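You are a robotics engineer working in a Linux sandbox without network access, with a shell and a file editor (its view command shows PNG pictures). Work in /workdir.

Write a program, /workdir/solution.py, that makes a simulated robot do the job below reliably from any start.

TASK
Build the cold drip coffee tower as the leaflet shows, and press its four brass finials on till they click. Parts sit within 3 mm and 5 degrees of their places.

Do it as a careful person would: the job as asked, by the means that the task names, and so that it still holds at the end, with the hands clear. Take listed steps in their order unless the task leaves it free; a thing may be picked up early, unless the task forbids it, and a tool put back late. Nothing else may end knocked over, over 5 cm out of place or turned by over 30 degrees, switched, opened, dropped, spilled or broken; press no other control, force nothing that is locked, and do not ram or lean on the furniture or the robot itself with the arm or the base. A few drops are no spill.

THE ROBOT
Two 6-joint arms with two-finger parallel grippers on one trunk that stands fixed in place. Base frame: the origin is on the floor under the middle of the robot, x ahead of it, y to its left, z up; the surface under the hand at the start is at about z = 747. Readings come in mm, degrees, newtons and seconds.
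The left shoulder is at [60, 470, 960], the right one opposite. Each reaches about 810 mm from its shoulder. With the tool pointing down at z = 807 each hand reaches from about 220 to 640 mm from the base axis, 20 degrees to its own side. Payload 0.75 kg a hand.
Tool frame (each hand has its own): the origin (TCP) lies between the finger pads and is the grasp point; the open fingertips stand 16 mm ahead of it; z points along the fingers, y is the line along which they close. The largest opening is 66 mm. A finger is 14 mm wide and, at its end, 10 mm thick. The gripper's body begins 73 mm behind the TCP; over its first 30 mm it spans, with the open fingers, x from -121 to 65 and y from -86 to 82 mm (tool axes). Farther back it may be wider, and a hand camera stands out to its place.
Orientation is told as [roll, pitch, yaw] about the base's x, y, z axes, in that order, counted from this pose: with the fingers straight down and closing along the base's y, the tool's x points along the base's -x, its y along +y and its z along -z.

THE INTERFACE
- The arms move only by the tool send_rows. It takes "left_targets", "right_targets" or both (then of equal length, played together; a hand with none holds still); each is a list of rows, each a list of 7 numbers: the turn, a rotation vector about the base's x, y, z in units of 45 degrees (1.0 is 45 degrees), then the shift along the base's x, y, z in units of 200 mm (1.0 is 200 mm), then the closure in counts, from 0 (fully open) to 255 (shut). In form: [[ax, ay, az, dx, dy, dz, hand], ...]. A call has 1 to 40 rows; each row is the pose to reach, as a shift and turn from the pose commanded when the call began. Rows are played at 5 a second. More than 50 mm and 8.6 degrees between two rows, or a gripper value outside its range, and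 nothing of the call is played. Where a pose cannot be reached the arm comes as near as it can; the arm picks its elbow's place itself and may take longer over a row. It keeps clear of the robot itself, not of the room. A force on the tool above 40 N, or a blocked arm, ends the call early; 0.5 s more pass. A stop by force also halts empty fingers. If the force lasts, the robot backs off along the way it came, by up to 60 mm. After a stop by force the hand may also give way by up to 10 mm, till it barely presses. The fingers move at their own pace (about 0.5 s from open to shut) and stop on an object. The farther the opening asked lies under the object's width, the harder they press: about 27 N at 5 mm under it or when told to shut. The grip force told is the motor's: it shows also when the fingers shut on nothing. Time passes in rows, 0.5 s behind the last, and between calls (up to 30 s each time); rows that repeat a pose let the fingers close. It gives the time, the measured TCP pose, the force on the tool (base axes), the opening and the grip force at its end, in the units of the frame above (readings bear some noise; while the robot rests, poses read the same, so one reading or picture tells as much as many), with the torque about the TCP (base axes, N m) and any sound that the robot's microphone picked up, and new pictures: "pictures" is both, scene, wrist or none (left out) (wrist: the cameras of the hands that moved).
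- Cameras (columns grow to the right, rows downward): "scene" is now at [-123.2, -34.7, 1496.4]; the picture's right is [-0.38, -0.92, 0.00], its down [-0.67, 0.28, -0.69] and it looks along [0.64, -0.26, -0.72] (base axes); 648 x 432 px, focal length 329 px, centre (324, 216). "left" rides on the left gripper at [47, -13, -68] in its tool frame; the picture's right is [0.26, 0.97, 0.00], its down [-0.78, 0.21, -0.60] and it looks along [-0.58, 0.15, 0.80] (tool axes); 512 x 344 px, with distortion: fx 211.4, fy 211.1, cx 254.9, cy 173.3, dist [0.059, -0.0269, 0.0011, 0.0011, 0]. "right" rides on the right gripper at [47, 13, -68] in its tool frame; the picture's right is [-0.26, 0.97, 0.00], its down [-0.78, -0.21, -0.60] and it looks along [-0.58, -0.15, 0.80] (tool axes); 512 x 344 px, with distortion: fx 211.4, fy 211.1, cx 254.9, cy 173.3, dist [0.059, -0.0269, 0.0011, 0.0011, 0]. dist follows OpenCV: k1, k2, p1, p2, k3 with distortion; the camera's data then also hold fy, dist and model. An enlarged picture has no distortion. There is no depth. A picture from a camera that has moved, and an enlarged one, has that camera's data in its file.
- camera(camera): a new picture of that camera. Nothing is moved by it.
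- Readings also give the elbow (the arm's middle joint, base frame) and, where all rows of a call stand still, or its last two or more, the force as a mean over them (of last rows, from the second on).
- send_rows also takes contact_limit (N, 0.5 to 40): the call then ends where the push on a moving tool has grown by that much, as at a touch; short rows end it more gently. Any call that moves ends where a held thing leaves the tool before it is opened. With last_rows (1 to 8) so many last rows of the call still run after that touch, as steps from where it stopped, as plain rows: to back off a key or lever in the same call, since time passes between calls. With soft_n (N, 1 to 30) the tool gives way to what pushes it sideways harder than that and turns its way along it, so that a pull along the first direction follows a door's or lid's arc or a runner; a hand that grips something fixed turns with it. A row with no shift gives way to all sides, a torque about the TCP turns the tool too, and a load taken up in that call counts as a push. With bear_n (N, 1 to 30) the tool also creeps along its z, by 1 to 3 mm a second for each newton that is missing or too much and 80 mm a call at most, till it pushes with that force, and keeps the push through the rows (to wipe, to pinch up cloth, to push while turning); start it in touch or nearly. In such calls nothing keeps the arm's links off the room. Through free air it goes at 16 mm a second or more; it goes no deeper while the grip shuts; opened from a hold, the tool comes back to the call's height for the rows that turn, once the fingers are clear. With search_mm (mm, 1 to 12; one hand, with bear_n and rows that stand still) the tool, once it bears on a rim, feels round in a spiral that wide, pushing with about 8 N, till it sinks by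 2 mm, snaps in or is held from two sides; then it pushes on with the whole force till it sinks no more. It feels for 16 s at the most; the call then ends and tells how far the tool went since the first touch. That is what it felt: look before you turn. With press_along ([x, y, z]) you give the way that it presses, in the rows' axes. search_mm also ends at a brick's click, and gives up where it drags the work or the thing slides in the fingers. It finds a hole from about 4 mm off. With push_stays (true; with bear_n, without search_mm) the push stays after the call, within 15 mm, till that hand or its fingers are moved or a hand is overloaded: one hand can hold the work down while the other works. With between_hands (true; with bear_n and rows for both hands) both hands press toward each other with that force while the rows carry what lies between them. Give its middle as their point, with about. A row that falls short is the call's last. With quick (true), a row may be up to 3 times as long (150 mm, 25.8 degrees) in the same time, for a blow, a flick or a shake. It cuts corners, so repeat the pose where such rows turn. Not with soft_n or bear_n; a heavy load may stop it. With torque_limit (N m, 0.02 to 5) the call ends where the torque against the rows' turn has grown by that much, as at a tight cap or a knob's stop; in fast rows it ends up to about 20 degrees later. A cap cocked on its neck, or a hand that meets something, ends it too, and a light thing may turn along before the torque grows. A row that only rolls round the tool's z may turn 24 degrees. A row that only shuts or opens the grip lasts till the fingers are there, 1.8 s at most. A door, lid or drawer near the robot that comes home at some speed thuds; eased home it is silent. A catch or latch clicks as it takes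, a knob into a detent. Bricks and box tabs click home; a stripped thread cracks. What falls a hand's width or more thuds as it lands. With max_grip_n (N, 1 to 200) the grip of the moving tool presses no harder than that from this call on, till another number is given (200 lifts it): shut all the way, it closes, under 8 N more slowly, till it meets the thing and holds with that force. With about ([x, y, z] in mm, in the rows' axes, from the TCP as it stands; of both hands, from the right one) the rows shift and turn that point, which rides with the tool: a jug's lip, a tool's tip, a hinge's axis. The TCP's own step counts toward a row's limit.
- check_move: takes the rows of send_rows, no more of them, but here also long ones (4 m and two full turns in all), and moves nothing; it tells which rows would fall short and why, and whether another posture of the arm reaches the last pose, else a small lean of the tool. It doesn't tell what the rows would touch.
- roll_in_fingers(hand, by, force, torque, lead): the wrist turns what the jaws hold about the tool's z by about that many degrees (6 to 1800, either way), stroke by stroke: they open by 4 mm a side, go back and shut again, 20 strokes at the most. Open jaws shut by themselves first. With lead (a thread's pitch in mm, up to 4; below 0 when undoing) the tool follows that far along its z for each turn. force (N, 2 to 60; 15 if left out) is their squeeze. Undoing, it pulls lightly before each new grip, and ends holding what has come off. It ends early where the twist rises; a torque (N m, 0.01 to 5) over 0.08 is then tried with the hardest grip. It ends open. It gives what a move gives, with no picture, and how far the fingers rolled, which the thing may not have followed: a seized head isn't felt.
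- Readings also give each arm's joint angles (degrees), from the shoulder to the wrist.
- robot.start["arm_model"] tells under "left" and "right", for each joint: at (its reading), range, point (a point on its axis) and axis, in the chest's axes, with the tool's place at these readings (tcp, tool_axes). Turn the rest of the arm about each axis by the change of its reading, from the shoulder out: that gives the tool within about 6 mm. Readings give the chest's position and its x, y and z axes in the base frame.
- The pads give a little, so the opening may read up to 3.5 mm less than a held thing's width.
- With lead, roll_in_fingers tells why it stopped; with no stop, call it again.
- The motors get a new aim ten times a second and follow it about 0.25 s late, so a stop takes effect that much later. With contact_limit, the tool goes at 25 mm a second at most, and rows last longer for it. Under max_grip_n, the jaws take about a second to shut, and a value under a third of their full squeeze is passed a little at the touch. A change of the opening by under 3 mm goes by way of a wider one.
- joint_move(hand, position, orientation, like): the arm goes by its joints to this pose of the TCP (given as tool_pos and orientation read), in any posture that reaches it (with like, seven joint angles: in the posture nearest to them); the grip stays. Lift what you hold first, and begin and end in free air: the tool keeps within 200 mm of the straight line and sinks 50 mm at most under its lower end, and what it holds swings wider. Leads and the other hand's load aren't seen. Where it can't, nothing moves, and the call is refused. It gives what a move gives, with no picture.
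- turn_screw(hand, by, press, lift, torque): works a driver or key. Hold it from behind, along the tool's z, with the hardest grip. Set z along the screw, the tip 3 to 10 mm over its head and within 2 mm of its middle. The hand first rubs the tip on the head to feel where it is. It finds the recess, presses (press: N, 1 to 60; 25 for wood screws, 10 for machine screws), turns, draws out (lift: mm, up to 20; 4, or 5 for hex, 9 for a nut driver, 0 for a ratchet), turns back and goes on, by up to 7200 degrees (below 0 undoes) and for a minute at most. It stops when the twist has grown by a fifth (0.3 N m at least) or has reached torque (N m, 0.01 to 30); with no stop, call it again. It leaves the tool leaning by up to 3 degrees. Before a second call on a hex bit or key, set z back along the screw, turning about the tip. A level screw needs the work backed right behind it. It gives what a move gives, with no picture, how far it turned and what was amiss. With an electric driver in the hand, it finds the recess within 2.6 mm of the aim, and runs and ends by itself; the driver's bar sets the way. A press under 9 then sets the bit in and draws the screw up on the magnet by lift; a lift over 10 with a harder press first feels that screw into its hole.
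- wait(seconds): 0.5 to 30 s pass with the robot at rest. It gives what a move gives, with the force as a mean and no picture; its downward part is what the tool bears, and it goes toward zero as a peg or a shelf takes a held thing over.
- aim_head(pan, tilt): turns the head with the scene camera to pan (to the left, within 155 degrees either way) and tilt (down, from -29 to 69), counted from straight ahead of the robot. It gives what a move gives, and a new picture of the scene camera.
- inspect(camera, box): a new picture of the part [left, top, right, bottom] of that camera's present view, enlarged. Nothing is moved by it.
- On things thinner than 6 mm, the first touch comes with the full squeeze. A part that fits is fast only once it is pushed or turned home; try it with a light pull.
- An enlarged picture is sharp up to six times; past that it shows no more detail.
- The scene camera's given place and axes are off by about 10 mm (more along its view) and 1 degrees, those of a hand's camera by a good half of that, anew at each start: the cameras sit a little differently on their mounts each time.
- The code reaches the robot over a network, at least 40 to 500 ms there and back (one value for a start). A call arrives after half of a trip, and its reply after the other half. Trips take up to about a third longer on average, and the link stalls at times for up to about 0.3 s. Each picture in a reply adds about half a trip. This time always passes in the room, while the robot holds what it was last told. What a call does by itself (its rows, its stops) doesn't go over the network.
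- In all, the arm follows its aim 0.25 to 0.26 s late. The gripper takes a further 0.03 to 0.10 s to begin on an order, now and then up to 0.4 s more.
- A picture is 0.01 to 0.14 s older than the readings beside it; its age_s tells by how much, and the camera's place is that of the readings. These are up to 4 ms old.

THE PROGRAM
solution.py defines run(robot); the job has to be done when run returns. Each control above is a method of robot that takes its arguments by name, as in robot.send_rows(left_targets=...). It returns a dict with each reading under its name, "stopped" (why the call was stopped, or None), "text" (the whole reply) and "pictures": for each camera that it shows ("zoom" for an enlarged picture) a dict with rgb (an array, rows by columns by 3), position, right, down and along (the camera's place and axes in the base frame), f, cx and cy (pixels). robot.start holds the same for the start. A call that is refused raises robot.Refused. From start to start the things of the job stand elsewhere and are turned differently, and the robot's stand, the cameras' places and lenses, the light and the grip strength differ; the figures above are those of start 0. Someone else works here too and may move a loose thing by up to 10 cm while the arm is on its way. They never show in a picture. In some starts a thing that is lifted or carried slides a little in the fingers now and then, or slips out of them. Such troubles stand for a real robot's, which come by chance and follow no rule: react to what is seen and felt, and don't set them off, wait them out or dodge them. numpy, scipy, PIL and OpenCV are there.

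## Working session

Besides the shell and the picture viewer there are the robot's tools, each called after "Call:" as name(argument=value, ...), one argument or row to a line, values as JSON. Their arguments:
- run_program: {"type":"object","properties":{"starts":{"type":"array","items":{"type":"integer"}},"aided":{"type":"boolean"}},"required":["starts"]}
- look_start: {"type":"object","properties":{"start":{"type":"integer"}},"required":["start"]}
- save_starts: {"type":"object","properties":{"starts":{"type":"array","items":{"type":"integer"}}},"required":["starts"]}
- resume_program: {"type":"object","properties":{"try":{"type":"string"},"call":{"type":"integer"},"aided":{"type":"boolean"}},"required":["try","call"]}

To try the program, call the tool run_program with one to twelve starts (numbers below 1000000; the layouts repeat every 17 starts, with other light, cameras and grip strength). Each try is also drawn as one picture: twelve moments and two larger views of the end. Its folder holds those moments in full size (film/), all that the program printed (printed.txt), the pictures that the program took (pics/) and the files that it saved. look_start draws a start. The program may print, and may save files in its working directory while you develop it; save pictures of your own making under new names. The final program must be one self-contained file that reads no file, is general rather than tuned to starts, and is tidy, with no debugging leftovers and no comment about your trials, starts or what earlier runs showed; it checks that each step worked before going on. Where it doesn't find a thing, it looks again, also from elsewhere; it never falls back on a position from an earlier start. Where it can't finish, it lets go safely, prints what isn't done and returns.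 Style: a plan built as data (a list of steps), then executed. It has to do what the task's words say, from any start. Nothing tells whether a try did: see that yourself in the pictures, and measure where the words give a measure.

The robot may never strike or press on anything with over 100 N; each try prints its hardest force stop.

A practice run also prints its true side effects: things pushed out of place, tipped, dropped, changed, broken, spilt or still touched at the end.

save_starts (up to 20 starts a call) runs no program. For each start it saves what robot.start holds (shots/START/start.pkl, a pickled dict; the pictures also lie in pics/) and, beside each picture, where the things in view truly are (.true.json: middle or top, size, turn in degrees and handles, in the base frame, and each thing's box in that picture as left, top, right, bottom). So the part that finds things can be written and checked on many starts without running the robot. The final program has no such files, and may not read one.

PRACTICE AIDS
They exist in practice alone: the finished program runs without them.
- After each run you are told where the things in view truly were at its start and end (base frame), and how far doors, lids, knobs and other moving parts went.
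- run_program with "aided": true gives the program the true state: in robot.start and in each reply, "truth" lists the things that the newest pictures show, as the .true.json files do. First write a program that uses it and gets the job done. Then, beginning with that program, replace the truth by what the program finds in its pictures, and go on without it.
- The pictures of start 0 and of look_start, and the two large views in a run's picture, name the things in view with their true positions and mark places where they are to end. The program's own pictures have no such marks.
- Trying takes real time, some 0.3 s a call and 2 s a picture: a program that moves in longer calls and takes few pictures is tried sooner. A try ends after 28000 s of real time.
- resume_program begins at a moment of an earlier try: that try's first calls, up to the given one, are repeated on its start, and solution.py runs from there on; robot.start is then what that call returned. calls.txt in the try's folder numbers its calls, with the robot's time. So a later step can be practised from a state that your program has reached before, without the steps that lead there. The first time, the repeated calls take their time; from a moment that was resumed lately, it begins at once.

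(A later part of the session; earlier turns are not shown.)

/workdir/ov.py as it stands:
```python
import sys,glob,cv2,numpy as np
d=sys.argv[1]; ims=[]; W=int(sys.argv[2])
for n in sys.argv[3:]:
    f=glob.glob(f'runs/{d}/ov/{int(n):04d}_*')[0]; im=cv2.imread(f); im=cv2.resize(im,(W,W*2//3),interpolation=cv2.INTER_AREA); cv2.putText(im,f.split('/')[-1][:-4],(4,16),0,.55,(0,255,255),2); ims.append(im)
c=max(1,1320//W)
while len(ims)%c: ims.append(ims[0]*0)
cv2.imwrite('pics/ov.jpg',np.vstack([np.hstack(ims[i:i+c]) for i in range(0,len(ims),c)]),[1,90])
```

```bash
cd /workdir; awk '/bring coffee/{p=1} p' runs/022_start108/log.txt | cut -c1-220 | head -120
```

```text
>> bring coffee chamber (cpu 103)
>> pick chamber left tilt 41 h 60 jaw 60 cost 2.7 at [ 299.9 -199.6  747. ] (cpu 104)
#279 t600 send l x3 p[459.  111.3 930.7] F[ 0.5 -0.4 -4.1] g60.3 0.1  
#280 t604 send l x18 p[ 348.1 -172.   886.5] F[ 5.  31.2  4.1] g60.3 0.0  
  [281] left f211: chamb 0.54/2.8/0.1
#282 t610 send l x24 p[ 317.6 -192.3  865.5] F[ 7.7 -5.3  8.1] g60.3 0.0  
#283 t614 send l x12 p[ 317.  -192.2  863.4] F[3.2 9.1 7.8] g60.3 0.1  
#284 t617 send l x11 p[ 316.8 -192.4  861.8] F[ 4.1 10.  10.4] g60.3 0.0  
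#285 t620 send l x11 p[ 315.5 -192.6  860.5] F[ 0.8 19.8  9.3] g60.3 0.0  
#286 t623 send l x10 p[ 315.7 -193.5  859.3] F[ 6.4  6.  11.3] g60.3 0.2  
  [287] left f211: chamb 0.39/0.7/0.0
#288 t627 send l x9 p[ 313.6 -193.8  856.2] F[13.7 -8.5 13.1] g60.3 0.1  
#289 t630 send l x9 p[ 312.7 -193.3  855.1] F[ 4.8 16.2 13.6] g60.3 0.0  
#290 t633 send l x9 p[ 312.2 -193.3  854. ] F[ 5.9 14.9 13.1] g60.3 0.1  
#291 t635 send l x8 p[ 312.8 -194.1  852.7] F[11.5  2.5 14. ] g60.3 0.1  
#292 t638 send l x7 p[ 310.8 -194.   851.6] F[16.6 -3.4 16.8] g60.3 0.1  
#293 t640 send l x7 p[ 310.5 -197.6  849.3] F[ 6.9 21.1 19.6] g60.3 0.1  
  [294] left f211: chamb 0.46/0.4/0.0
#295 t644 send l x9 p[ 307.7 -198.1  844.3] F[17.3 -7.8 22.9] g60.3 0.0  
#296 t647 send l x9 p[ 306.5 -196.9  842.9] F[ 7.4 21.3 21.9] g60.3 0.1  
#297 t649 send l x8 p[ 306.4 -197.1  842.3] F[18.3 -8.  23.5] g60.3 0.1  
#298 t651 send l x8 p[ 304.8 -196.7  841.6] F[ 8.5 21.1 19.7] g60.3 0.0  
#299 t653 send l x7 p[ 302.6 -197.4  842.4] F[12.   4.7 13.8] g60.3 0.1  
#300 t656 send l x8 p[ 302.8 -196.7  842.9] F[ 9.  12.3 12.4] g0.0 24.3  
#301 t658 send l x3 p[ 301.3 -197.1  842.9] F[12.2  5.6 12.8] g59.8 0.2  
!! Setback in pick the fingers missed the right place on the chamber
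!! Setback in bring the fingers missed the right place on the chamber
#302 t661 wait  
#303 t663 send l x13 p[ 300.5 -194.3  844.7] F[ 6.  25.1  2.2] g59.8 0.1  
>> bring coffee chamber (cpu 105)
>> pick chamber left tilt 41 h 60 jaw 60 cost 2.7 at [ 300.1 -199.4  746.9] (cpu 106)
#304 t666 send l x3 p[ 301.  -195.   846.2] F[ 6.7 23.4  1.9] g59.8 0.1  
#305 t669 send l x7 p[ 309.1 -196.4  846.3] F[11.9 13.5  9.7] g59.8 0.0  
  [306] left f211: chamb 0.51/0.6/0.0
#307 t672 send l x9 p[ 312.  -202.4  845.4] F[12.1 12.9 18.3] g59.8 0.1  
#308 t675 send l x8 p[ 311.3 -200.6  844. ] F[20.4 -5.  18.8] g59.8 0.0  
#309 t678 send l x7 p[ 308.6 -199.7  843. ] F[18.9  0.7 15.9] g59.8 0.1  
#310 t680 send l x7 p[ 309.8 -199.5  842.6] F[17.6  7.  16. ] g59.8 0.0  
#311 t682 send l x6 p[ 308.5 -198.5  842.4] F[13.8 14.7 14.1] g59.8 0.1  
  [312] left f211: chamb 0.56/0.5/0.0
#313 t685 send l x6 p[ 309.6 -198.4  842.9] F[17.   9.9 13.9] g59.8 0.0  
#314 t688 send l x6 p[ 309.  -197.3  843.2] F[12.9 24.4 13. ] g59.8 0.1  
#315 t690 send l x6 p[ 309.9 -198.3  843. ] F[20.9  3.6 12.6] g59.8 0.0  
#316 t692 send l x6 p[ 310.4 -196.8  843.3] F[20.5  3.2 14.3] g59.8 0.0  
#317 t694 send l x6 p[ 310.8 -196.5  843.4] F[15.7 19.1 12.5] g59.8 0.1  
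#318 t696 send l x13 p[ 310.9 -196.3  843.5] F[16.4 18.4 12. ] g59.8 0.1  
  [319] left f211: chamb 0.56/0.1/0.0
#320 t698 send l x9 p[ 310.9 -196.1  843.7] F[16.4 15.8 13.3] g59.8 0.1  
#321 t701 send l x9 p[ 311.9 -198.   844. ] F[23.9 -3.9 13.2] g59.8 0.1  
#322 t703 send l x9 p[ 312.1 -196.1  844.1] F[25.9 -4.2 12.9] g59.8 0.1  
#323 t706 send l x10 p[ 311.2 -195.8  844.5] F[24.   2.3 12.4] g59.8 0.1  
#324 t708 send l x8 p[ 312.9 -198.1  853. ] F[11.3 30.3  3.5] g59.8 0.0  
#325 t711 send l x8 p[ 313.1 -198.7  853.8] F[14.1 24.8  4.8] g0.1 25.5  
#326 t713 send l x3 p[ 313.6 -199.3  854.4] F[19.3  8.6  5.2] g60.0 0.1  
!! Setback in pick the fingers missed the right place on the chamber
!! Setback in bring the fingers missed the right place on the chamber
#327 t716 wait  
#328 t717 send l x15 p[ 313.6 -199.4  855. ] F[12.  26.9  4.1] g60.0 0.0  
>> bring coffee chamber (cpu 107)
>> pick chamber left tilt 41 h 60 jaw 60 cost 2.7 at [ 299.7 -199.   746.9] (cpu 108)
#329 t720 send l x3 p[ 313.7 -199.4  855.4] F[13.2 24.5  2.6] g60.0 0.0  
#330 t721 send l x7 p[ 315.3 -202.7  855. ] F[22.7  2.7 14.8] g60.0 0.2  
  [331] left f211: chamb 0.36/0.3/0.0
#332 t723 send l x11 p[ 314.7 -202.4  854.3] F[21.6  5.8 14.4] g60.0 0.1  
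#333 t726 send l x9 p[ 314.1 -203.8  853.4] F[23.6 -1.8 15.3] g60.0 0.0  
#334 t728 send l x10 p[ 311.7 -205.   852.1] F[22.5  1.2 13.3] g60.0 0.1  
#335 t731 send l x9 p[ 314.6 -204.4  852.8] F[ 2.3 -1.8 -0.2] g60.0 0.0 stopped in row 9 (left hand): the arm was blocked (hand on the other arm); the commanded pose is now the measured one ['stops so far: 1', 'stopped i
!! Setback in pick the left arm was stopped: stopped in row 9 (left hand): the arm was blocked (hand on the other arm); the commanded pose is now the measured one
!! Setback in bring the left arm was stopped: stopped in row 9 (left hand): the arm was blocked (hand on the other arm); the commanded pose is now the measured one
#336 t734 wait  ['stops so far: 1']
#337 t738 send l x12 p[ 318.1 -201.8  875.1] F[  2.2   3.4 -15.6] g60.0 0.0  ['stops so far: 1']
>> bring coffee chamber (cpu 108)
>> pick chamber left tilt 41 h 60 jaw 60 cost 2.7 at [ 300.  -198.9  746.9] (cpu 109)
#338 t740 send l x3 p[ 319.  -201.8  875.9] F[  2.7   2.8 -15.4] g60.0 0.0  ['stops so far: 1']
#339 t742 send l x6 p[ 303.1 -191.6  873.6] F[  8.6 -18.9  -2.2] g60.0 0.1  ['stops so far: 1']
  [340] left f211: chamb 0.34/0.1/0.0
#341 t747 send l x15 p[ 301.3 -192.   846.1] F[-3.  15.3  8.3] g60.0 0.2  ['stops so far: 1']
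#342 t749 send l x5 p[ 299.2 -190.5  841.9] F[-3.6 17.6  6.2] g60.0 0.1  ['stops so far: 1']
#343 t751 send l x5 p[ 297.4 -189.7  837.8] F[-5.7 22.2  6.7] g60.0 0.0  ['stops so far: 1']
#344 t753 send l x5 p[ 297.2 -189.6  835.8] F[-6.  22.2  6.8] g60.0 0.0  ['stops so far: 1']
#345 t755 send l x5 p[ 295.5 -188.9  832.1] F[-7.4 21.9  6.3] g60.0 0.0  ['stops so far: 1']
  [346] left f211: chamb 0.77/0.3/0.0
#347 t759 send l x7 p[ 294.3 -186.9  826.3] F[-7.  22.3  6.4] g60.0 0.0  ['stops so far: 1']
#348 t762 send l x8 p[ 292.2 -186.2  815.8] F[-10.3  25.3   2.9] g60.0 0.1  ['stops so far: 1']
#349 t764 send l x9 p[ 290.4 -185.8  813.5] F[-10.7  27.   -2.6] g60.0 0.0  ['stops so far: 1']
#350 t768 send l x12 p[ 290.7 -192.3  824.2] F[-5.6  9.4 -9.7] g60.0 0.1  ['stops so far: 1']
#351 t770 send l x8 p[ 293.3 -195.2  831.3] F[ -6.1  11.1 -10.1] g60.0 0.0  ['stops so far: 1']
#352 t774 send l x13 p[ 294.3 -194.4  824.9] F[-4.7  0.7  7.7] g60.0 0.1  ['stops so far: 1']
  [353] left f211: chamb 0.83/0.6/0.1
#354 t777 send l x4 p[ 294.3 -195.2  821.4] F[-8.2  8.9  7.5] g60.0 0.0  ['stops so far: 1']
#355 t779 send l x5 p[ 293.9 -195.7  821. ] F[-14.1  22.6   6.2] g60.0 0.2  ['stops so far: 1']
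#356 t781 send l x6 p[ 293.2 -196.3  821.5] F[-14.6  26.4   2.2] g60.0 0.0  ['stops so far: 1']
#357 t783 send l x5 p[ 293.3 -196.6  822.1] F[-11.8  15.3   3.2] g60.0 0.0  ['stops so far: 1']
#358 t785 send l x4 p[ 293.9 -195.6  822.2] F[-15.3  24.9   3.4] g60.0 0.1  ['stops so far: 1']
#359 t788 send l x8 p[ 294.1 -195.9  822.1] F[-15.3  22.4   2.5] g43.8 32.4  ['stops so far: 1']
#360 t791 send l x15 p[ 293.7 -188.1  840.7] F[-2.9  7.3 -0.2] g43.8 33.0 stopped in row 14 (left hand): the force on the tool passed its limit at 40 N (the readings are from after the stop) (hand on the other arm); the 
!! Setback in pick the left arm was stopped: stopped in row 14 (left hand): the force on the tool passed its limit at 40 N (the readings are from after the stop) (hand on the other arm); the commanded pose is now the mea
!! Setback in bring the left arm was stopped: stopped in row 14 (left hand): the force on the tool passed its limit at 40 N (the readings are from after the stop) (hand on the other arm); the commanded pose is now the me
#361 t794 wait  ['stops so far: 2, the hardest at 40 N']
#362 t796 send l x15 p[ 293.8 -186.4  840.9] F[-4.  11.1 -4.7] g43.8 32.8  ['stops so far: 2, the hardest at 40 N']
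#363 t797 send l x28 p[ 293.6 -186.8  840.9] F[ 0.3 -0.3 -2.8] g43.8 32.5  ['stops so far: 2, the hardest at 40 N']
#364 t798 send l x11 p[ 293.6 -186.9  840.9] F[ 0.9 -0.1 -2.7] g43.8 33.0  ['stops so far: 2, the hardest at 40 N']
#365 t800 send l x3 p[ 293.4 -187.3  841.1] F[-2.9  7.3 -2.5] g65.7 0.1  ['stops so far: 2, the hardest at 40 N']
#366 t802 send l x10 p[ 295.2 -184.4  853.1] F[ 3.4 -8.   1.9] g65.7 0.1 stopped in row 6 (left hand): the force on the tool passed its limit at 40 N (the readings are from after the stop) (hand on the other arm); the co
#367 t805 send l x31 p[ 302.9 -153.1  868.2] F[-7.  22.3 -2.7] g65.7 0.0 stopped in row 7 (left hand): the force on the tool passed its limit at 40 N (the readings are from after the stop) (hand on the other arm); the co
#368 t811 send r x22 p[ 248.5 -515.4 1040.2] F[ 6.7 -0.6  4.5] g65.9 0.1  ['stops so far: 4, the hardest at 40 N']
left offsets [-1.1 -0.1 -0.3  1.1 -0.4 -3.1 -0.4 -0.1 -0.1] sag [-8.11, 2.89, -3.1, -1.5, 5.25, 7.05] [0.18, 1.52, 0.45, 0.19, 0.19, 0.19]
right offsets [-1.1  0.   0.5  1.2  2.6  3.   3.4  0.6  2.3] sag [0.49, -2.08, -0.11, -0.22, 0.1, 0.4] [0.07, 1.2, 0.58, 0.16, 0.18, 0.16]
```

```bash
cd /workdir; awk '/place filter/{p=1} p' runs/022_start104/log.txt | cut -c1-230 | sed -n 6,50p; ls runs/022_start104/ov | tail -14 | tr '\n' ' '
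```

```text
  == held filter q0.75 part-seat [-1.6 -1.1 68.3] lean 2.0 corr [-0.4 -0.7  0.7 -0.4  0.1 -0. ]
#326 t655 send r x7 p[439.3 -56.3 979.3] F[13.3 15.5  3. ] g10.2 29.6  
  [327] left f650: base 0.64/0.1/0.0 plate 0.60/0.1/0.0 caraf 0.78/0.0/0.0 chamb 0.77/0.1/0.1 long 0.64/0.1/0.0 long 0.66/0.1/0.0 long 0.51/0.2/0.1 long 0.61/0.1/0.0 filte 0.64/0.4/0.3
  [328] scene f1534: base 0.70/0.0/0.0 plate 0.42/0.0/0.0 caraf 0.85/0.0/0.0 chamb 0.61/0.0/0.0 long 0.59/0.0/0.0 long 0.58/0.0/0.0 long 0.54/0.0/0.0 long 0.61/0.0/0.1 filte 0.67/0.2/0.1
  [329] right f211: plate 0.78/0.1/0.0 chamb 0.71/0.2/0.0 long 0.60/0.1/0.0 long 0.61/0.1/0.0 filte 0.40/0.1/0.1
  == held filter q0.67 part-seat [ 0.3 -0.7 60.3] lean 0.3 corr [-0.3 -0.8  0.5 -0.5  0.1  0. ]
#330 t660 send r x5 p[438.8 -56.6 975.9] F[13.4 13.1  3.9] g10.2 29.8  
#331 t662 send r x5 p[438.6 -55.9 972.4] F[ 1.   1.9 -2.3] g10.2 29.8  
#332 t664 send r x4 p[438.7 -55.8 972.9] F[-0.5 -0.5 -2.5] g10.2 29.1  
#333 t667 send r x13 p[438.9 -56.3 930.5] F[1.3 1.9 3.9] g10.2 29.9  
  [334] left f831: base 0.60/0.2/0.0 plate 0.53/0.1/0.1 caraf 0.75/0.1/0.1 chamb 0.76/0.1/0.1 long 0.70/0.6/0.2 long 0.64/0.1/0.0 long 0.55/0.1/0.1 long 0.59/0.2/0.1 filte 0.49/1.2/0.7
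  [335] scene f1534: base 0.63/0.1/0.0 plate 0.36/0.1/0.0 caraf 0.87/0.0/0.1 chamb 0.54/0.1/0.0 long 0.60/0.2/0.0 long 0.55/0.4/0.1 long 0.65/0.1/0.1 filte 0.17/0.0/0.0
  [336] right f211: plate 0.43/1.1/0.1 chamb 0.55/0.3/0.0 long 0.42/0.1/0.0 long 0.48/0.2/0.0 long 0.53/0.1/0.0 filte 0.15/0.0/0.0
  == held filter q0.49 part-seat [-0.7 -1.2 12.4] lean 1.2 corr [-0.4 -0.9  2.6 -0.9  0.6  0. ]
#337 t672 send r x4 p[439.4 -57.2 926.9] F[-4.5 -5.3 -1.1] g10.2 29.8  
#338 t679 send r x3 p[439.2 -57.  926.9] F[0.4 1.1 2.7] g20.6 0.1  
#339 t681 send r x8 p[439.  -56.9 946. ] F[-0.3  0.2 -6.5] g20.6 0.0  
  [340] left f998: base 0.61/0.6/0.1 plate 0.45/1.0/0.1 caraf 0.58/0.6/0.1 chamb 0.01/0.0/0.0 long 0.65/0.2/0.1 long 0.57/0.4/0.1 long 0.26/0.0/0.0 long 0.62/0.1/0.1 filte 0.04/0.0/0.0
  [341] scene f1534: base 0.64/0.2/0.0 plate 0.38/0.2/0.1 caraf 0.84/0.4/0.1 chamb 0.04/0.0/0.0 long 0.57/0.1/0.1 long 0.59/0.1/0.1 long 0.56/0.2/0.0 long 0.58/0.3/0.1 filte 0.04/0.0/0.0
  [342] right f211: plate 0.38/1.0/0.2 chamb 0.13/0.0/0.0 long 0.52/0.4/0.1 long 0.62/0.5/0.1 long 0.56/0.2/0.0 filte 0.08/0.0/0.0
  == FREE filter q0.08 part-seat [-0.1 -0.   0. ] lean 0.2 corr [0. 0. 0. 0. 0. 0.]
#343 t689 send r x17 p[ 231.5 -279.7 1025.6] F[4.3 4.7 3.4] g28.3 0.2  
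#344 t691 send r x3 p[ 231.3 -279.8 1025.3] F[2.5 5.  1.9] g65.9 0.1  
  [345] left f988: base 0.68/0.1/0.1 plate 0.50/0.1/0.1 caraf 0.59/0.1/0.0 chamb 0.15/0.0/0.0 long 0.66/0.1/0.0 long 0.59/0.2/0.0 long 0.19/0.0/0.0 long 0.59/0.1/0.0 filte 0.37/4.1/8.8
  [346] scene f1534: base 0.64/0.1/0.0 plate 0.36/0.2/0.0 caraf 0.86/0.1/0.1 chamb 0.05/0.0/0.0 long 0.60/0.1/0.1 long 0.58/0.1/0.1 long 0.46/0.1/0.0 long 0.61/0.1/0.0 filte 0.18/0.0/0.0
  [347] right f211: base 0.55/0.8/0.1 plate 0.54/0.5/0.0 caraf 0.78/0.2/0.0 chamb 0.03/0.0/0.0 long 0.57/0.2/0.0 long 0.63/0.3/0.1 long 0.65/0.1/0.0 filte 0.09/0.0/0.0
  == FREE filter q0.37 part-seat [-0.7 -0.1  4. ] lean 8.7 corr [-0.7  0.2  4.  -8.8  0.3  0. ]
!! Setback in place the filter does not sit right
!! Setback in bring the filter does not sit right
#348 t697 wait  
>> bring filter (cpu 120)
>> move_closer filter (cpu 124)
!! Setback in move_closer no way was found to grasp the filter
!! Setback in bring no way was found to grasp the filter
#349 t730 wait  
>> bring filter (cpu 149)
>> move_closer filter (cpu 155)
!! Setback in move_closer no way was found to grasp the filter
!! Setback in bring no way was found to grasp the filter
#350 t762 wait  
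>> bring filter (cpu 178)
>> move_closer filter (cpu 183)
!! Setback in move_closer no way was found to grasp the filter
!! Setback in bring no way was found to grasp the filter
#351 t794 wait  
0324_scene.jpg 0325_right.jpg 0327_left.jpg 0328_scene.jpg 0329_right.jpg 0334_left.jpg 0335_scene.jpg 0336_right.jpg 0340_left.jpg 0341_scene.jpg 0342_right.jpg 0345_left.jpg 0346_scene.jpg 0347_right.jpg 
```

```bash
cd /workdir; python3 ov.py 022_start104 660 334 336 340 345; grep -h -A22 "place filter" runs/022_start10[235679]/log.txt | grep -E "held filter" | cut -c1-100; for s in 102 103 104 105 106 107 109; do grep -E "pick filter" runs/022_start$s/log.txt;  awk '/place filter/{p=1} /FREE filter/{exit} p' runs/022_start$s/log.txt | grep -E "==|^#" | tail -5 | cut -c1-100; done
```

```text
  == held filter q0.74 part-seat [ 0.4  0.2 70.7] lean 1.4 corr [-0.8  0.4  0.1 -0.1 -0.3  0.1]
  == held filter q0.71 part-seat [ 0.5 -0.4 59. ] lean 0.3 corr [-0.7  0.3 -0.3 -0.2 -0.3  0.1]
  == held filter q0.48 part-seat [ 0.8  1.4 13.6] lean 0.5 corr [-0.2  0.6 -1.8 -0.2 -0.5  0.1]
  == held filter q0.71 part-seat [-0.6 -0.4 69.7] lean 1.8 corr [-0.9  0.2  0.8  0.7 -0.7  0. ]
  == held filter q0.65 part-seat [-0.1 -0.  58.7] lean 0.1 corr [-0.9  0.3  0.7  0.6 -0.9  0. ]
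  == held filter q0.32 part-seat [-0.4  1.2 14.5] lean 2.2 corr [-1.5  1.6 -0.5  2.5  0.5  0. ]
  == held filter q0.77 part-seat [-0.4  0.2 77.1] lean 0.3 corr [-1.  -0.3 -0.2  0.1 -0.5 -0. ]
  == held filter q0.71 part-seat [ 0.1 -0.5 57.8] lean 0.2 corr [-1.  -0.3 -0.3 -0.  -0.5  0. ]
  == held filter q0.33 part-seat [ 1.6 -0.7 11.8] lean 2.3 corr [ 1.  -2.  -0.2 -2.  -2.7  0. ]
  == held filter q0.70 part-seat [ 1.  -1.6 72.6] lean 1.0 corr [ 0.1 -0.2  0.2 -0.3  0.  -0. ]
  == held filter q0.65 part-seat [ 0.6 -0.3 62.4] lean 0.3 corr [ 0.2 -0.  -0.2 -0.1 -0.1 -0. ]
  == held filter q0.49 part-seat [-0.2  1.1  9.8] lean 0.6 corr [ 0.5  0.5 -1.7 -0.2 -0.1 -0. ]
  == held filter q0.68 part-seat [ 1.3 -0.2 62.2] lean 2.4 corr [-1.  -0.2  1.1  0.1  0.  -0. ]
  == held filter q0.58 part-seat [ 0.8 -0.6 58. ] lean 0.2 corr [-0.7 -0.2  0.8  0.  -0.1  0. ]
  == held filter q0.20 part-seat [-0.5 -0.9  9.3] lean 0.8 corr [-0.8 -0.2  0.9  0.  -0.1  0. ]
  == held filter q0.73 part-seat [-1.1  0.3 71.4] lean 0.7 corr [-0.   0.5  2.1 -0.3 -0.3  0. ]
  == held filter q0.69 part-seat [-0.6  0.1 58.7] lean 0.3 corr [-0.   0.6  2.  -0.2 -0.3  0. ]
  == held filter q0.39 part-seat [-0.2  0.  13.7] lean 0.7 corr [ 0.3  1.   0.3  0.3 -0.8  0. ]
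>> pick filter right tilt 0 h 39.5 jaw 28.6 cost 1.5 at [ 324.2 -326.8  747.6] (cpu 133)
#358 t607 send r x4 p[ 417.9 -107.7  932.1] F[-0.9 -1.3  1.5] g10.9 33.0  
  == held filter q0.48 part-seat [ 0.8  1.4 13.6] lean 0.5 corr [-0.2  0.6 -1.8 -0.2 -0.5  0.1]
#362 t611 send r x4 p[ 417.9 -108.3  932. ] F[-6.2 -6.5 -2.6] g10.9 33.0  
#363 t612 send r x3 p[ 417.8 -108.   932.1] F[-2.1 -1.6  0.3] g29.0 0.0  
#364 t614 send r x8 p[ 417.7 -108.5  949.5] F[ 0.4 -0.5 -7.3] g29.0 0.1  
>> pick filter left tilt 28 h 39.5 jaw 28.6 cost 1.6 at [358.9 -85.6 747.9] (cpu 117)
#309 t492 send l x4 p[475.2  64.  934.1] F[ 2.  -1.2  3.7] g10.8 25.3  
  == held filter q0.32 part-seat [-0.4  1.2 14.5] lean 2.2 corr [-1.5  1.6 -0.5  2.5  0.5  0. ]
#313 t496 send l x5 p[474.8  64.4 932.8] F[-4.5  5.7 -2.4] g10.8 25.9  
#314 t497 send l x3 p[474.9  64.1 933.8] F[-1.4  1.8 -1.6] g29.1 0.0  
#315 t499 send l x7 p[475.2  64.2 951.6] F[ 1.  -0.4 -5.5] g29.1 0.0  
>> pick filter right tilt 10 h 39.5 jaw 28.6 cost 1.5 at [ 357.9 -228.3  748.1] (cpu 110)
#333 t667 send r x13 p[438.9 -56.3 930.5] F[1.3 1.9 3.9] g10.2 29.9  
  == held filter q0.49 part-seat [-0.7 -1.2 12.4] lean 1.2 corr [-0.4 -0.9  2.6 -0.9  0.6  0. ]
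#337 t672 send r x4 p[439.4 -57.2 926.9] F[-4.5 -5.3 -1.1] g10.2 29.8  
#338 t679 send r x3 p[439.2 -57.  926.9] F[0.4 1.1 2.7] g20.6 0.1  
#339 t681 send r x8 p[439.  -56.9 946. ] F[-0.3  0.2 -6.5] g20.6 0.0  
>> pick filter left tilt 28 h 39.5 jaw 28.6 cost 1.7 at [488.8 105.5 747.9] (cpu 113)
#334 t582 send l x14 p[431.6 -26.3 931.3] F[ 2.5 -3.2  4.2] g11.1 33.2  
  == held filter q0.33 part-seat [ 1.6 -0.7 11.8] lean 2.3 corr [ 1.  -2.  -0.2 -2.  -2.7  0. ]
#338 t585 send l x4 p[431.3 -25.8 929.6] F[-6.7  8.  -2.6] g11.1 33.6  
#339 t587 send l x3 p[431.3 -26.3 931.1] F[-3.7  4.5 -0.8] g29.1 0.0  
#340 t589 send l x8 p[431.  -25.5 948.7] F[-0.4  0.7 -5.3] g29.1 0.0  
>> pick filter right tilt 35 h 39.5 jaw 28.6 cost 3.4 at [ 532.8 -108.1  748.1] (cpu 137)
#339 t569 send r x15 p[484.8  59.9 931.1] F[3.7 3.7 3.4] g10.8 33.0  
  == held filter q0.49 part-seat [-0.2  1.1  9.8] lean 0.6 corr [ 0.5  0.5 -1.7 -0.2 -0.1 -0. ]
#343 t573 send r x5 p[484.9  59.6 932. ] F[-11.  -12.8  -3.4] g10.8 32.8  
#344 t574 send r x3 p[485.1  59.8 931.9] F[5.6 7.3 3. ] g28.9 0.0  
#345 t577 send r x9 p[485.3  61.4 955.9] F[-1.4 -2.1 -4.4] g28.9 0.1  
>> pick filter right tilt 46 h 39.5 jaw 28.6 cost 3.0 at [ 355.2 -242.   747.4] (cpu 113)
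#326 t516 send r x14 p[429.   58.8 928.1] F[0.5 1.1 3.9] g10.6 18.3  
  == held filter q0.20 part-seat [-0.5 -0.9  9.3] lean 0.8 corr [-0.8 -0.2  0.9  0.  -0.1  0. ]
#330 t519 send r x4 p[428.9  58.2 926.6] F[-1.4 -2.   0.3] g10.6 18.8  
#331 t520 send r x3 p[428.1  59.2 928.1] F[1.9 3.  3. ] g24.9 0.0  
#332 t523 send r x9 p[427.8  58.9 948.1] F[-0.6  0.1 -6.5] g28.7 0.1  
>> pick filter right tilt 35 h 39.5 jaw 28.6 cost 2.3 at [629.8 -68.3 747.8] (cpu 120)
#337 t578 send r x11 p[433.  -13.9 934.2] F[1.6 0.9 2.9] g10.8 22.8  
  == held filter q0.39 part-seat [-0.2  0.  13.7] lean 0.7 corr [ 0.3  1.   0.3  0.3 -0.8  0. ]
#341 t582 send r x5 p[432.4 -13.9 932.7] F[0.5 1.4 0.3] g10.8 22.9  
#342 t583 send r x3 p[432.5 -14.2 931.7] F[0.4 1.1 1.1] g29.0 0.0  
#343 t586 send r x8 p[431.6 -13.3 947.9] F[-0.1  0.5 -5.7] g29.0 0.0  
```

View /workdir/pics/ov.jpg

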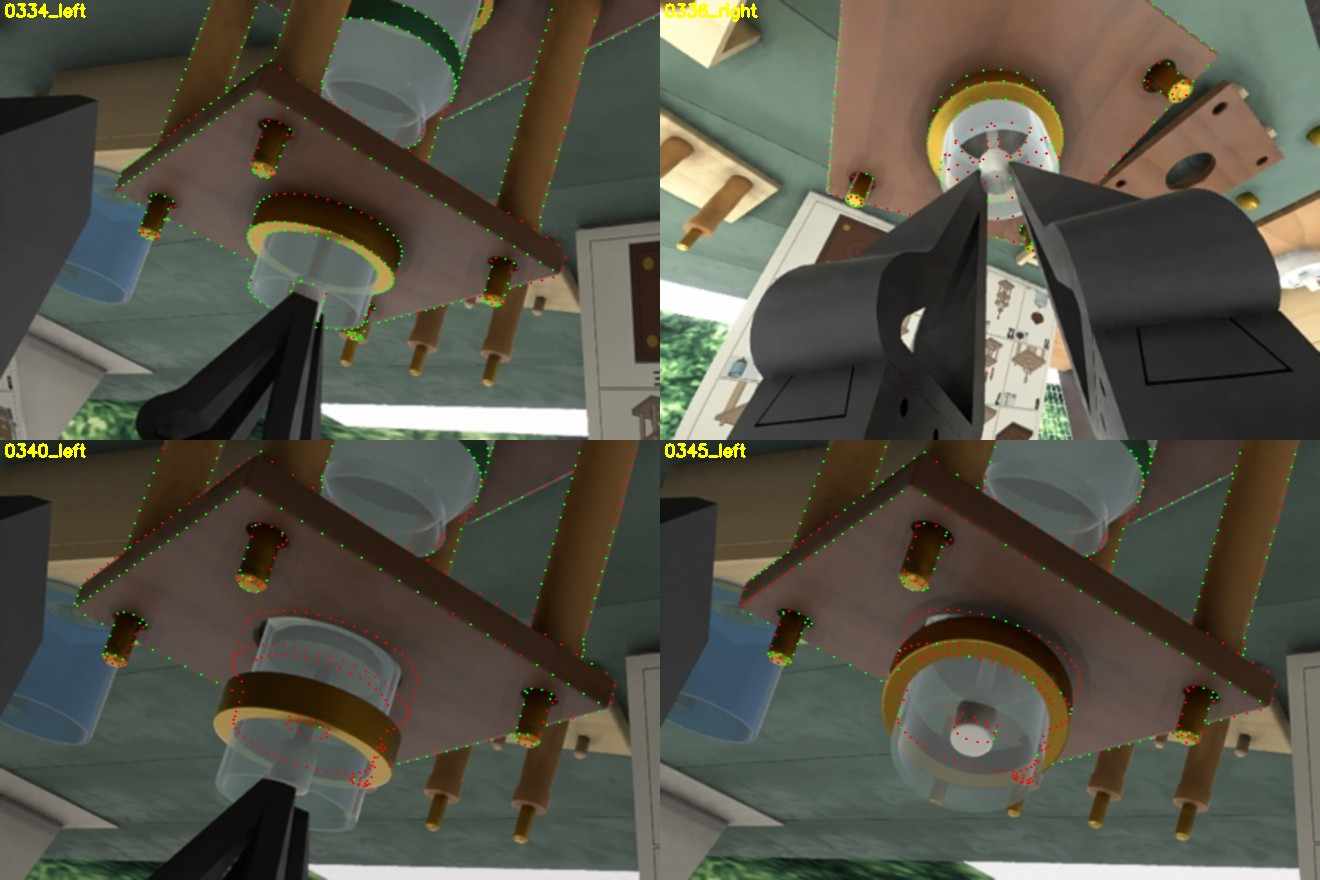

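```bash
cd /workdir; for s in 102 103 107; do echo == $s; awk '/place jar/{p=1} /FREE jar/{print; exit} p' runs/022_start$s/log.txt | grep -E "==|^#|>>" | cut -c1-100; done; echo; awk '/bring upper/{p=1} /FREE plate/&&p{print; exit} p' runs/022_start103/log.txt | grep -E "==|^#|>>" | cut -c1-100 | sed -n '/place/,$p'
```

```text
== 102
>> place jar seat [ 417.2 -112.   925.4] (cpu 235)
#696 t1188 send r x22 p[ 418.5 -111.7 1076.8] F[12.9 12.7  6.4] g57.2 32.3  
  == held jar q0.73 part-seat [ 0.9 -1.6 57.1] lean 0.3 corr [ 0.9  0.1  0.1  0.  -0.   0. ]
#700 t1193 send r x7 p[ 418.6 -110.1 1058.5] F[13.3 12.5  4.7] g57.2 32.3  
#701 t1194 send r x4 p[ 418.4 -109.9 1061.9] F[14.2 13.1  5.1] g57.2 32.3  
  == held jar q0.70 part-seat [ 0.9  0.6 42.5] lean 0.7 corr [ 0.7 -0.   0.   0.2  0.1  0. ]
#705 t1199 send r x6 p[ 417.9 -109.9 1057.3] F[9.6 8.8 5.3] g57.2 32.4  
#706 t1203 send r x15 p[ 419.9 -109.8 1022. ] F[ 4.   4.  15.2] g57.2 32.6  
#707 t1205 send r x6 p[ 419.9 -108.9 1021.4] F[ 5.7  4.7 20.6] g57.2 32.9  
#708 t1206 send r x5 p[ 419.8 -109.  1021.3] F[ 2.9  1.9 17.4] g57.2 32.3  
  == held jar q0.87 part-seat [ 1.8 -0.1  1.5] lean 1.0 corr [ 1.6 -1.1  0.  -0.4 -0.5 -0.3]
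#712 t1211 send r x6 p[ 419.7 -109.2 1021.6] F[3.8 3.9 8.4] g57.2 32.3  
#713 t1212 send r x3 p[ 420.2 -109.  1021.4] F[3.6 3.9 4.4] g66.0 0.1  
#714 t1215 send r x8 p[ 420.1 -109.  1056.6] F[-8.7 -8.5 -4.4] g66.0 0.1  
  == FREE jar q0.82 part-seat [ 1.9 -0.3  1.8] lean 0.9 corr [ 1.3  1.3  1.7  0.7 -0.5  0.1]
== 103
>> place jar seat [477.2  61.  925.3] (cpu 208)
#637 t1007 send r x30 p[ 476.6   59.3 1060.3] F[1.2 2.7 4. ] g57.2 27.3  
  == held jar q0.63 part-seat [ 0.2 -2.4 49.4] lean 0.9 corr [-0.8 -0.5 -0.  -0.1  0.1  0. ]
#641 t1012 send r x7 p[ 476.9   60.  1045. ] F[15.2 19.7  3.2] g57.2 27.5  
#642 t1013 send r x5 p[ 476.    59.6 1049.3] F[15.3 19.6  3.7] g57.2 27.6  
#643 t1014 send r x4 p[ 476.1   59.6 1050.2] F[11.8 15.1  0.5] g57.2 28.0  
  == held jar q0.62 part-seat [ 0.5 -0.6 40.3] lean 0.4 corr [-0.8 -0.6  0.1 -0.2  0.1 -0. ]
#647 t1018 send r x4 p[ 476.1   59.8 1048.4] F[16.2 20.2  3.4] g57.2 27.3  
#648 t1022 send r x16 p[ 476.8   60.3 1012.8] F[-2.3 -3.5  4.5] g57.2 27.5  
#649 t1024 send r x6 p[ 477.2   61.6 1012.7] F[-1.  -0.5  6.8] g57.2 28.1  
#650 t1026 send r x6 p[ 477.2   61.2 1012.7] F[3.7 3.4 8.7] g57.2 27.4  
  == held jar q0.78 part-seat [0.7 0.6 1.3] lean 0.4 corr [-1.2 -2.  -0.2 -1.2  0.3 -0.3]
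#654 t1030 send r x6 p[ 476.9   61.4 1012.2] F[4.8 5.8 3. ] g57.2 27.2  
#655 t1032 send r x3 p[ 476.4   61.3 1011.9] F[ 0.1  0.  -0.2] g66.1 0.1  
#656 t1035 send r x14 p[ 476.2   61.4 1063.4] F[-12.9 -16.4  -7. ] g66.1 0.1  
  == FREE jar q0.82 part-seat [1.8 0.8 1.3] lean 1.0 corr [ 1.1  1.3  1.2  0.3 -1.   0. ]
== 107
>> place jar seat [430.5  63.7 924.6] (cpu 203)
#656 t1029 send r x30 p[ 428.9   62.2 1060.7] F[13.1 18.3  4.7] g57.2 20.7  
  == held jar q0.63 part-seat [-1.8 -1.2 51.3] lean 1.0 corr [-0.5  0.  -0.3 -0.  -0.3  0. ]
#660 t1033 send r x5 p[ 430.9   61.4 1049.3] F[12.4 17.4  3.5] g57.2 20.5  
#661 t1034 send r x4 p[ 431.3   61.5 1050.8] F[12.2 18.2  2.7] g57.2 20.2  
#662 t1036 send r x4 p[ 430.6   61.7 1051. ] F[11.3 14.7  2.6] g57.2 20.8  
  == held jar q0.63 part-seat [-0.3 -0.4 41.2] lean 0.5 corr [-0.5  0.2 -0.4  0.  -0.3 -0. ]
#666 t1040 send r x4 p[ 430.3   61.4 1047.6] F[11.7 15.5  2.1] g57.2 20.6  
#667 t1043 send r x16 p[ 432.7   64.4 1012.9] F[ 3.9  4.4 11.4] g57.1 20.6  
#668 t1045 send r x7 p[ 432.3   64.1 1012.6] F[ 6.   8.6 10.9] g57.1 20.6  
#669 t1047 send r x6 p[ 432.2   63.8 1012.4] F[ 5.5  9.6 15.3] g57.1 20.4  
  == held jar q0.70 part-seat [1.1 0.2 2.1] lean 0.6 corr [-1.  -1.6 -0.4 -1.5 -0.  -0.3]
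#673 t1052 send r x6 p[ 432.1   63.8 1012. ] F[4.2 5.8 4. ] g57.1 21.1  
#674 t1054 send r x3 p[ 432.3   63.7 1012. ] F[ 0.7  0.3 -0.2] g66.0 0.0  
#675 t1057 send r x14 p[ 434.1   63.  1056.1] F[-10.7 -14.3  -6.7] g66.0 0.0  
  == FREE jar q0.83 part-seat [ 1.1 -0.   1.9] lean 1.0 corr [ 1.2  0.1  2.  -1.1 -0.2 -0.1]

>> place plate seat [476.3  61.2 948.8] (cpu 165)
#474 t749 send l x23 p[ 462.5  101.2 1001.7] F[ 16.  -16.2   4.4] g40.6 27.5  
  == held plate q0.49 part-seat [ 0.2 -2.  39.6] lean 0.5 corr [ 2.7  1.6  0.4 -0.  -0.3  0.8]
#478 t753 send l x6 p[462.3 101.8 990. ] F[ 15.2 -15.1   3.4] g40.6 27.2  
  == held plate q0.48 part-seat [-0.1 -1.2 28. ] lean 0.5 corr [ 2.7  1.6  0.3  0.2 -0.4  0.8]
#482 t757 send l x6 p[462.8 103.  984.3] F[ 12.  -12.5   2. ] g40.6 27.5  
#483 t758 send l x4 p[462.8 103.  983.9] F[ 13.8 -13.7   2.4] g40.6 27.9  
#484 t761 send l x12 p[462.6 102.2 962.3] F[ 7.7 -8.7 14. ] g40.6 27.7  
  == held plate q0.51 part-seat [-0.   0.2  0.3] lean 0.7 corr [ 2.5  1.7  0.3  0.8 -0.4  0.5]
#488 t765 send l x5 p[462.4 102.7 962.8] F[0.8 1.3 0.5] g40.6 27.0  
#489 t766 send l x3 p[462.4 102.7 962.8] F[ 0.5 -0.4  0. ] g58.2 0.0  
#490 t768 send l x8 p[ 462.4  102.4 1000.8] F[-13.5  12.8  -6. ] g58.2 0.2  
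  == FREE plate q0.42 part-seat [ 0.3 -0.1  0.8] lean 0.8 corr [0.1 0.2 0.8 0.8 0.  0.3]
```

```bash
cd /workdir; ls runs/022_start103/ov | tail -9 | tr '\n' ' '; ls runs/022_start103/pics | tail -12; python3 ov.py 022_start103 660 $(ls runs/022_start103/ov | tail -6 | cut -c1-4 | sed -n '1p;3p;4p;6p')
```

```text
0717_left.jpg 0718_scene.jpg 0719_right.jpg 0724_left.jpg 0725_scene.jpg 0726_right.jpg 0730_left.jpg 0731_scene.jpg 0732_right.jpg 776_zoom.json
776_zoom.png
777_zoom.json
777_zoom.png
778_right.json
778_right.png
782_zoom.json
782_zoom.png
783_zoom.json
783_zoom.png
784_right.json
784_right.png
```

View /workdir/pics/ov.jpg

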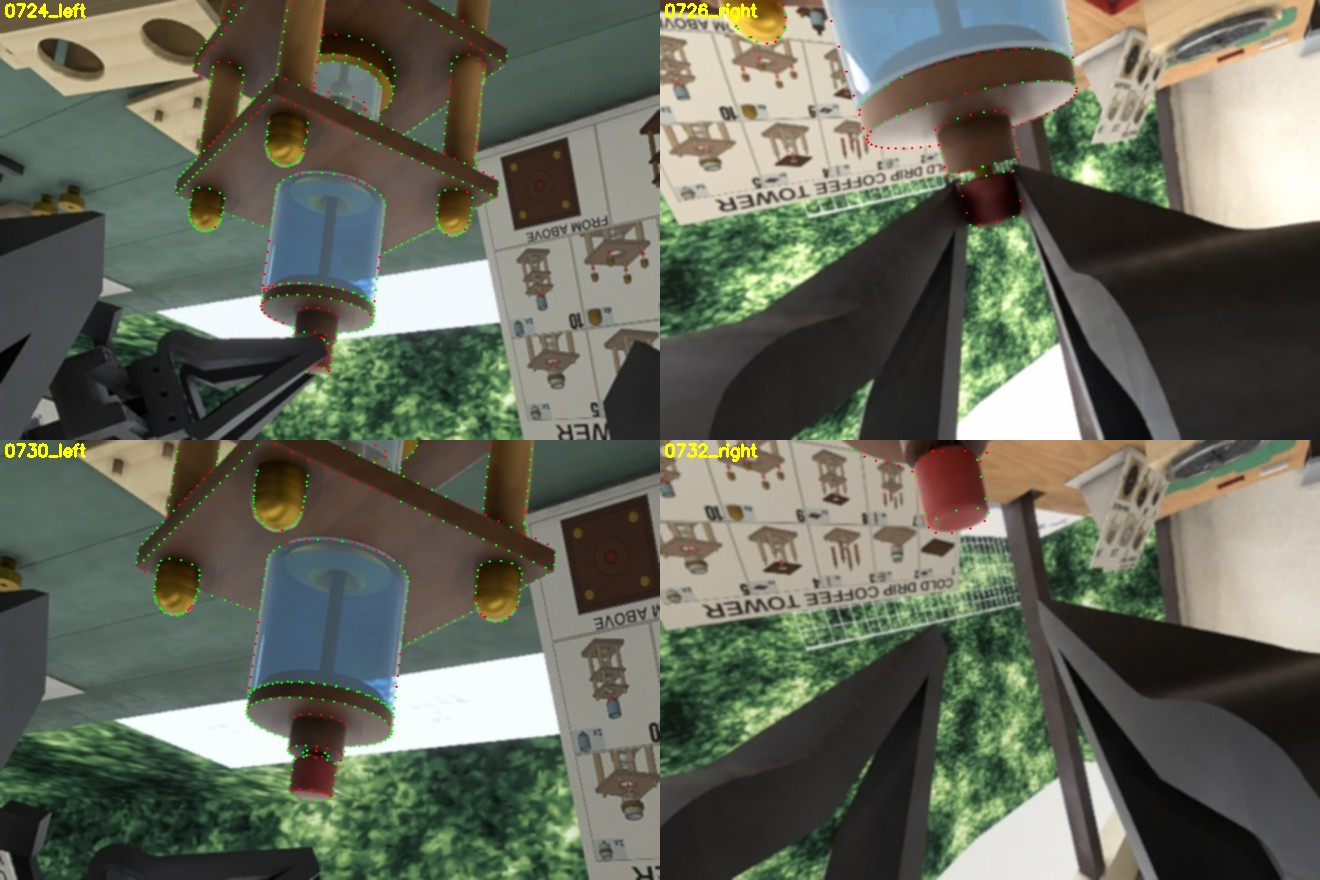

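```bash
cd /workdir; python3 - <<'EOF'
import cv2,glob,numpy as np
ims=[]
for s in (103,105,107,109):
    fs=sorted(glob.glob(f'runs/022_start{s}/pics/*_zoom.png'),key=lambda f:int(f.split('/')[-1].split('_')[0]))
    for f in fs[-2:]:
        im=cv2.imread(f); print(f,im.shape)
        h,w=im.shape[:2]; im=im[:, w//2-h//3:w//2+h//3]
        if f==fs[-2]: im=im[::-1,::-1]
        ims.append(cv2.resize(im,(400,600),interpolation=cv2.INTER_CUBIC))
cv2.imwrite('pics/a.png',np.vstack([np.hstack(ims[0::2]),np.hstack(ims[1::2])]))
EOF
grep -l needle shots/*/pics/*.true.json | head
```

```text
runs/022_start103/pics/782_zoom.png (346, 512, 3)
runs/022_start103/pics/783_zoom.png (432, 648, 3)
runs/022_start105/pics/869_zoom.png (346, 512, 3)
runs/022_start105/pics/870_zoom.png (432, 648, 3)
runs/022_start107/pics/804_zoom.png (346, 512, 3)
runs/022_start107/pics/805_zoom.png (432, 648, 3)
runs/022_start109/pics/864_zoom.png (346, 512, 3)
runs/022_start109/pics/865_zoom.png (432, 648, 3)
```

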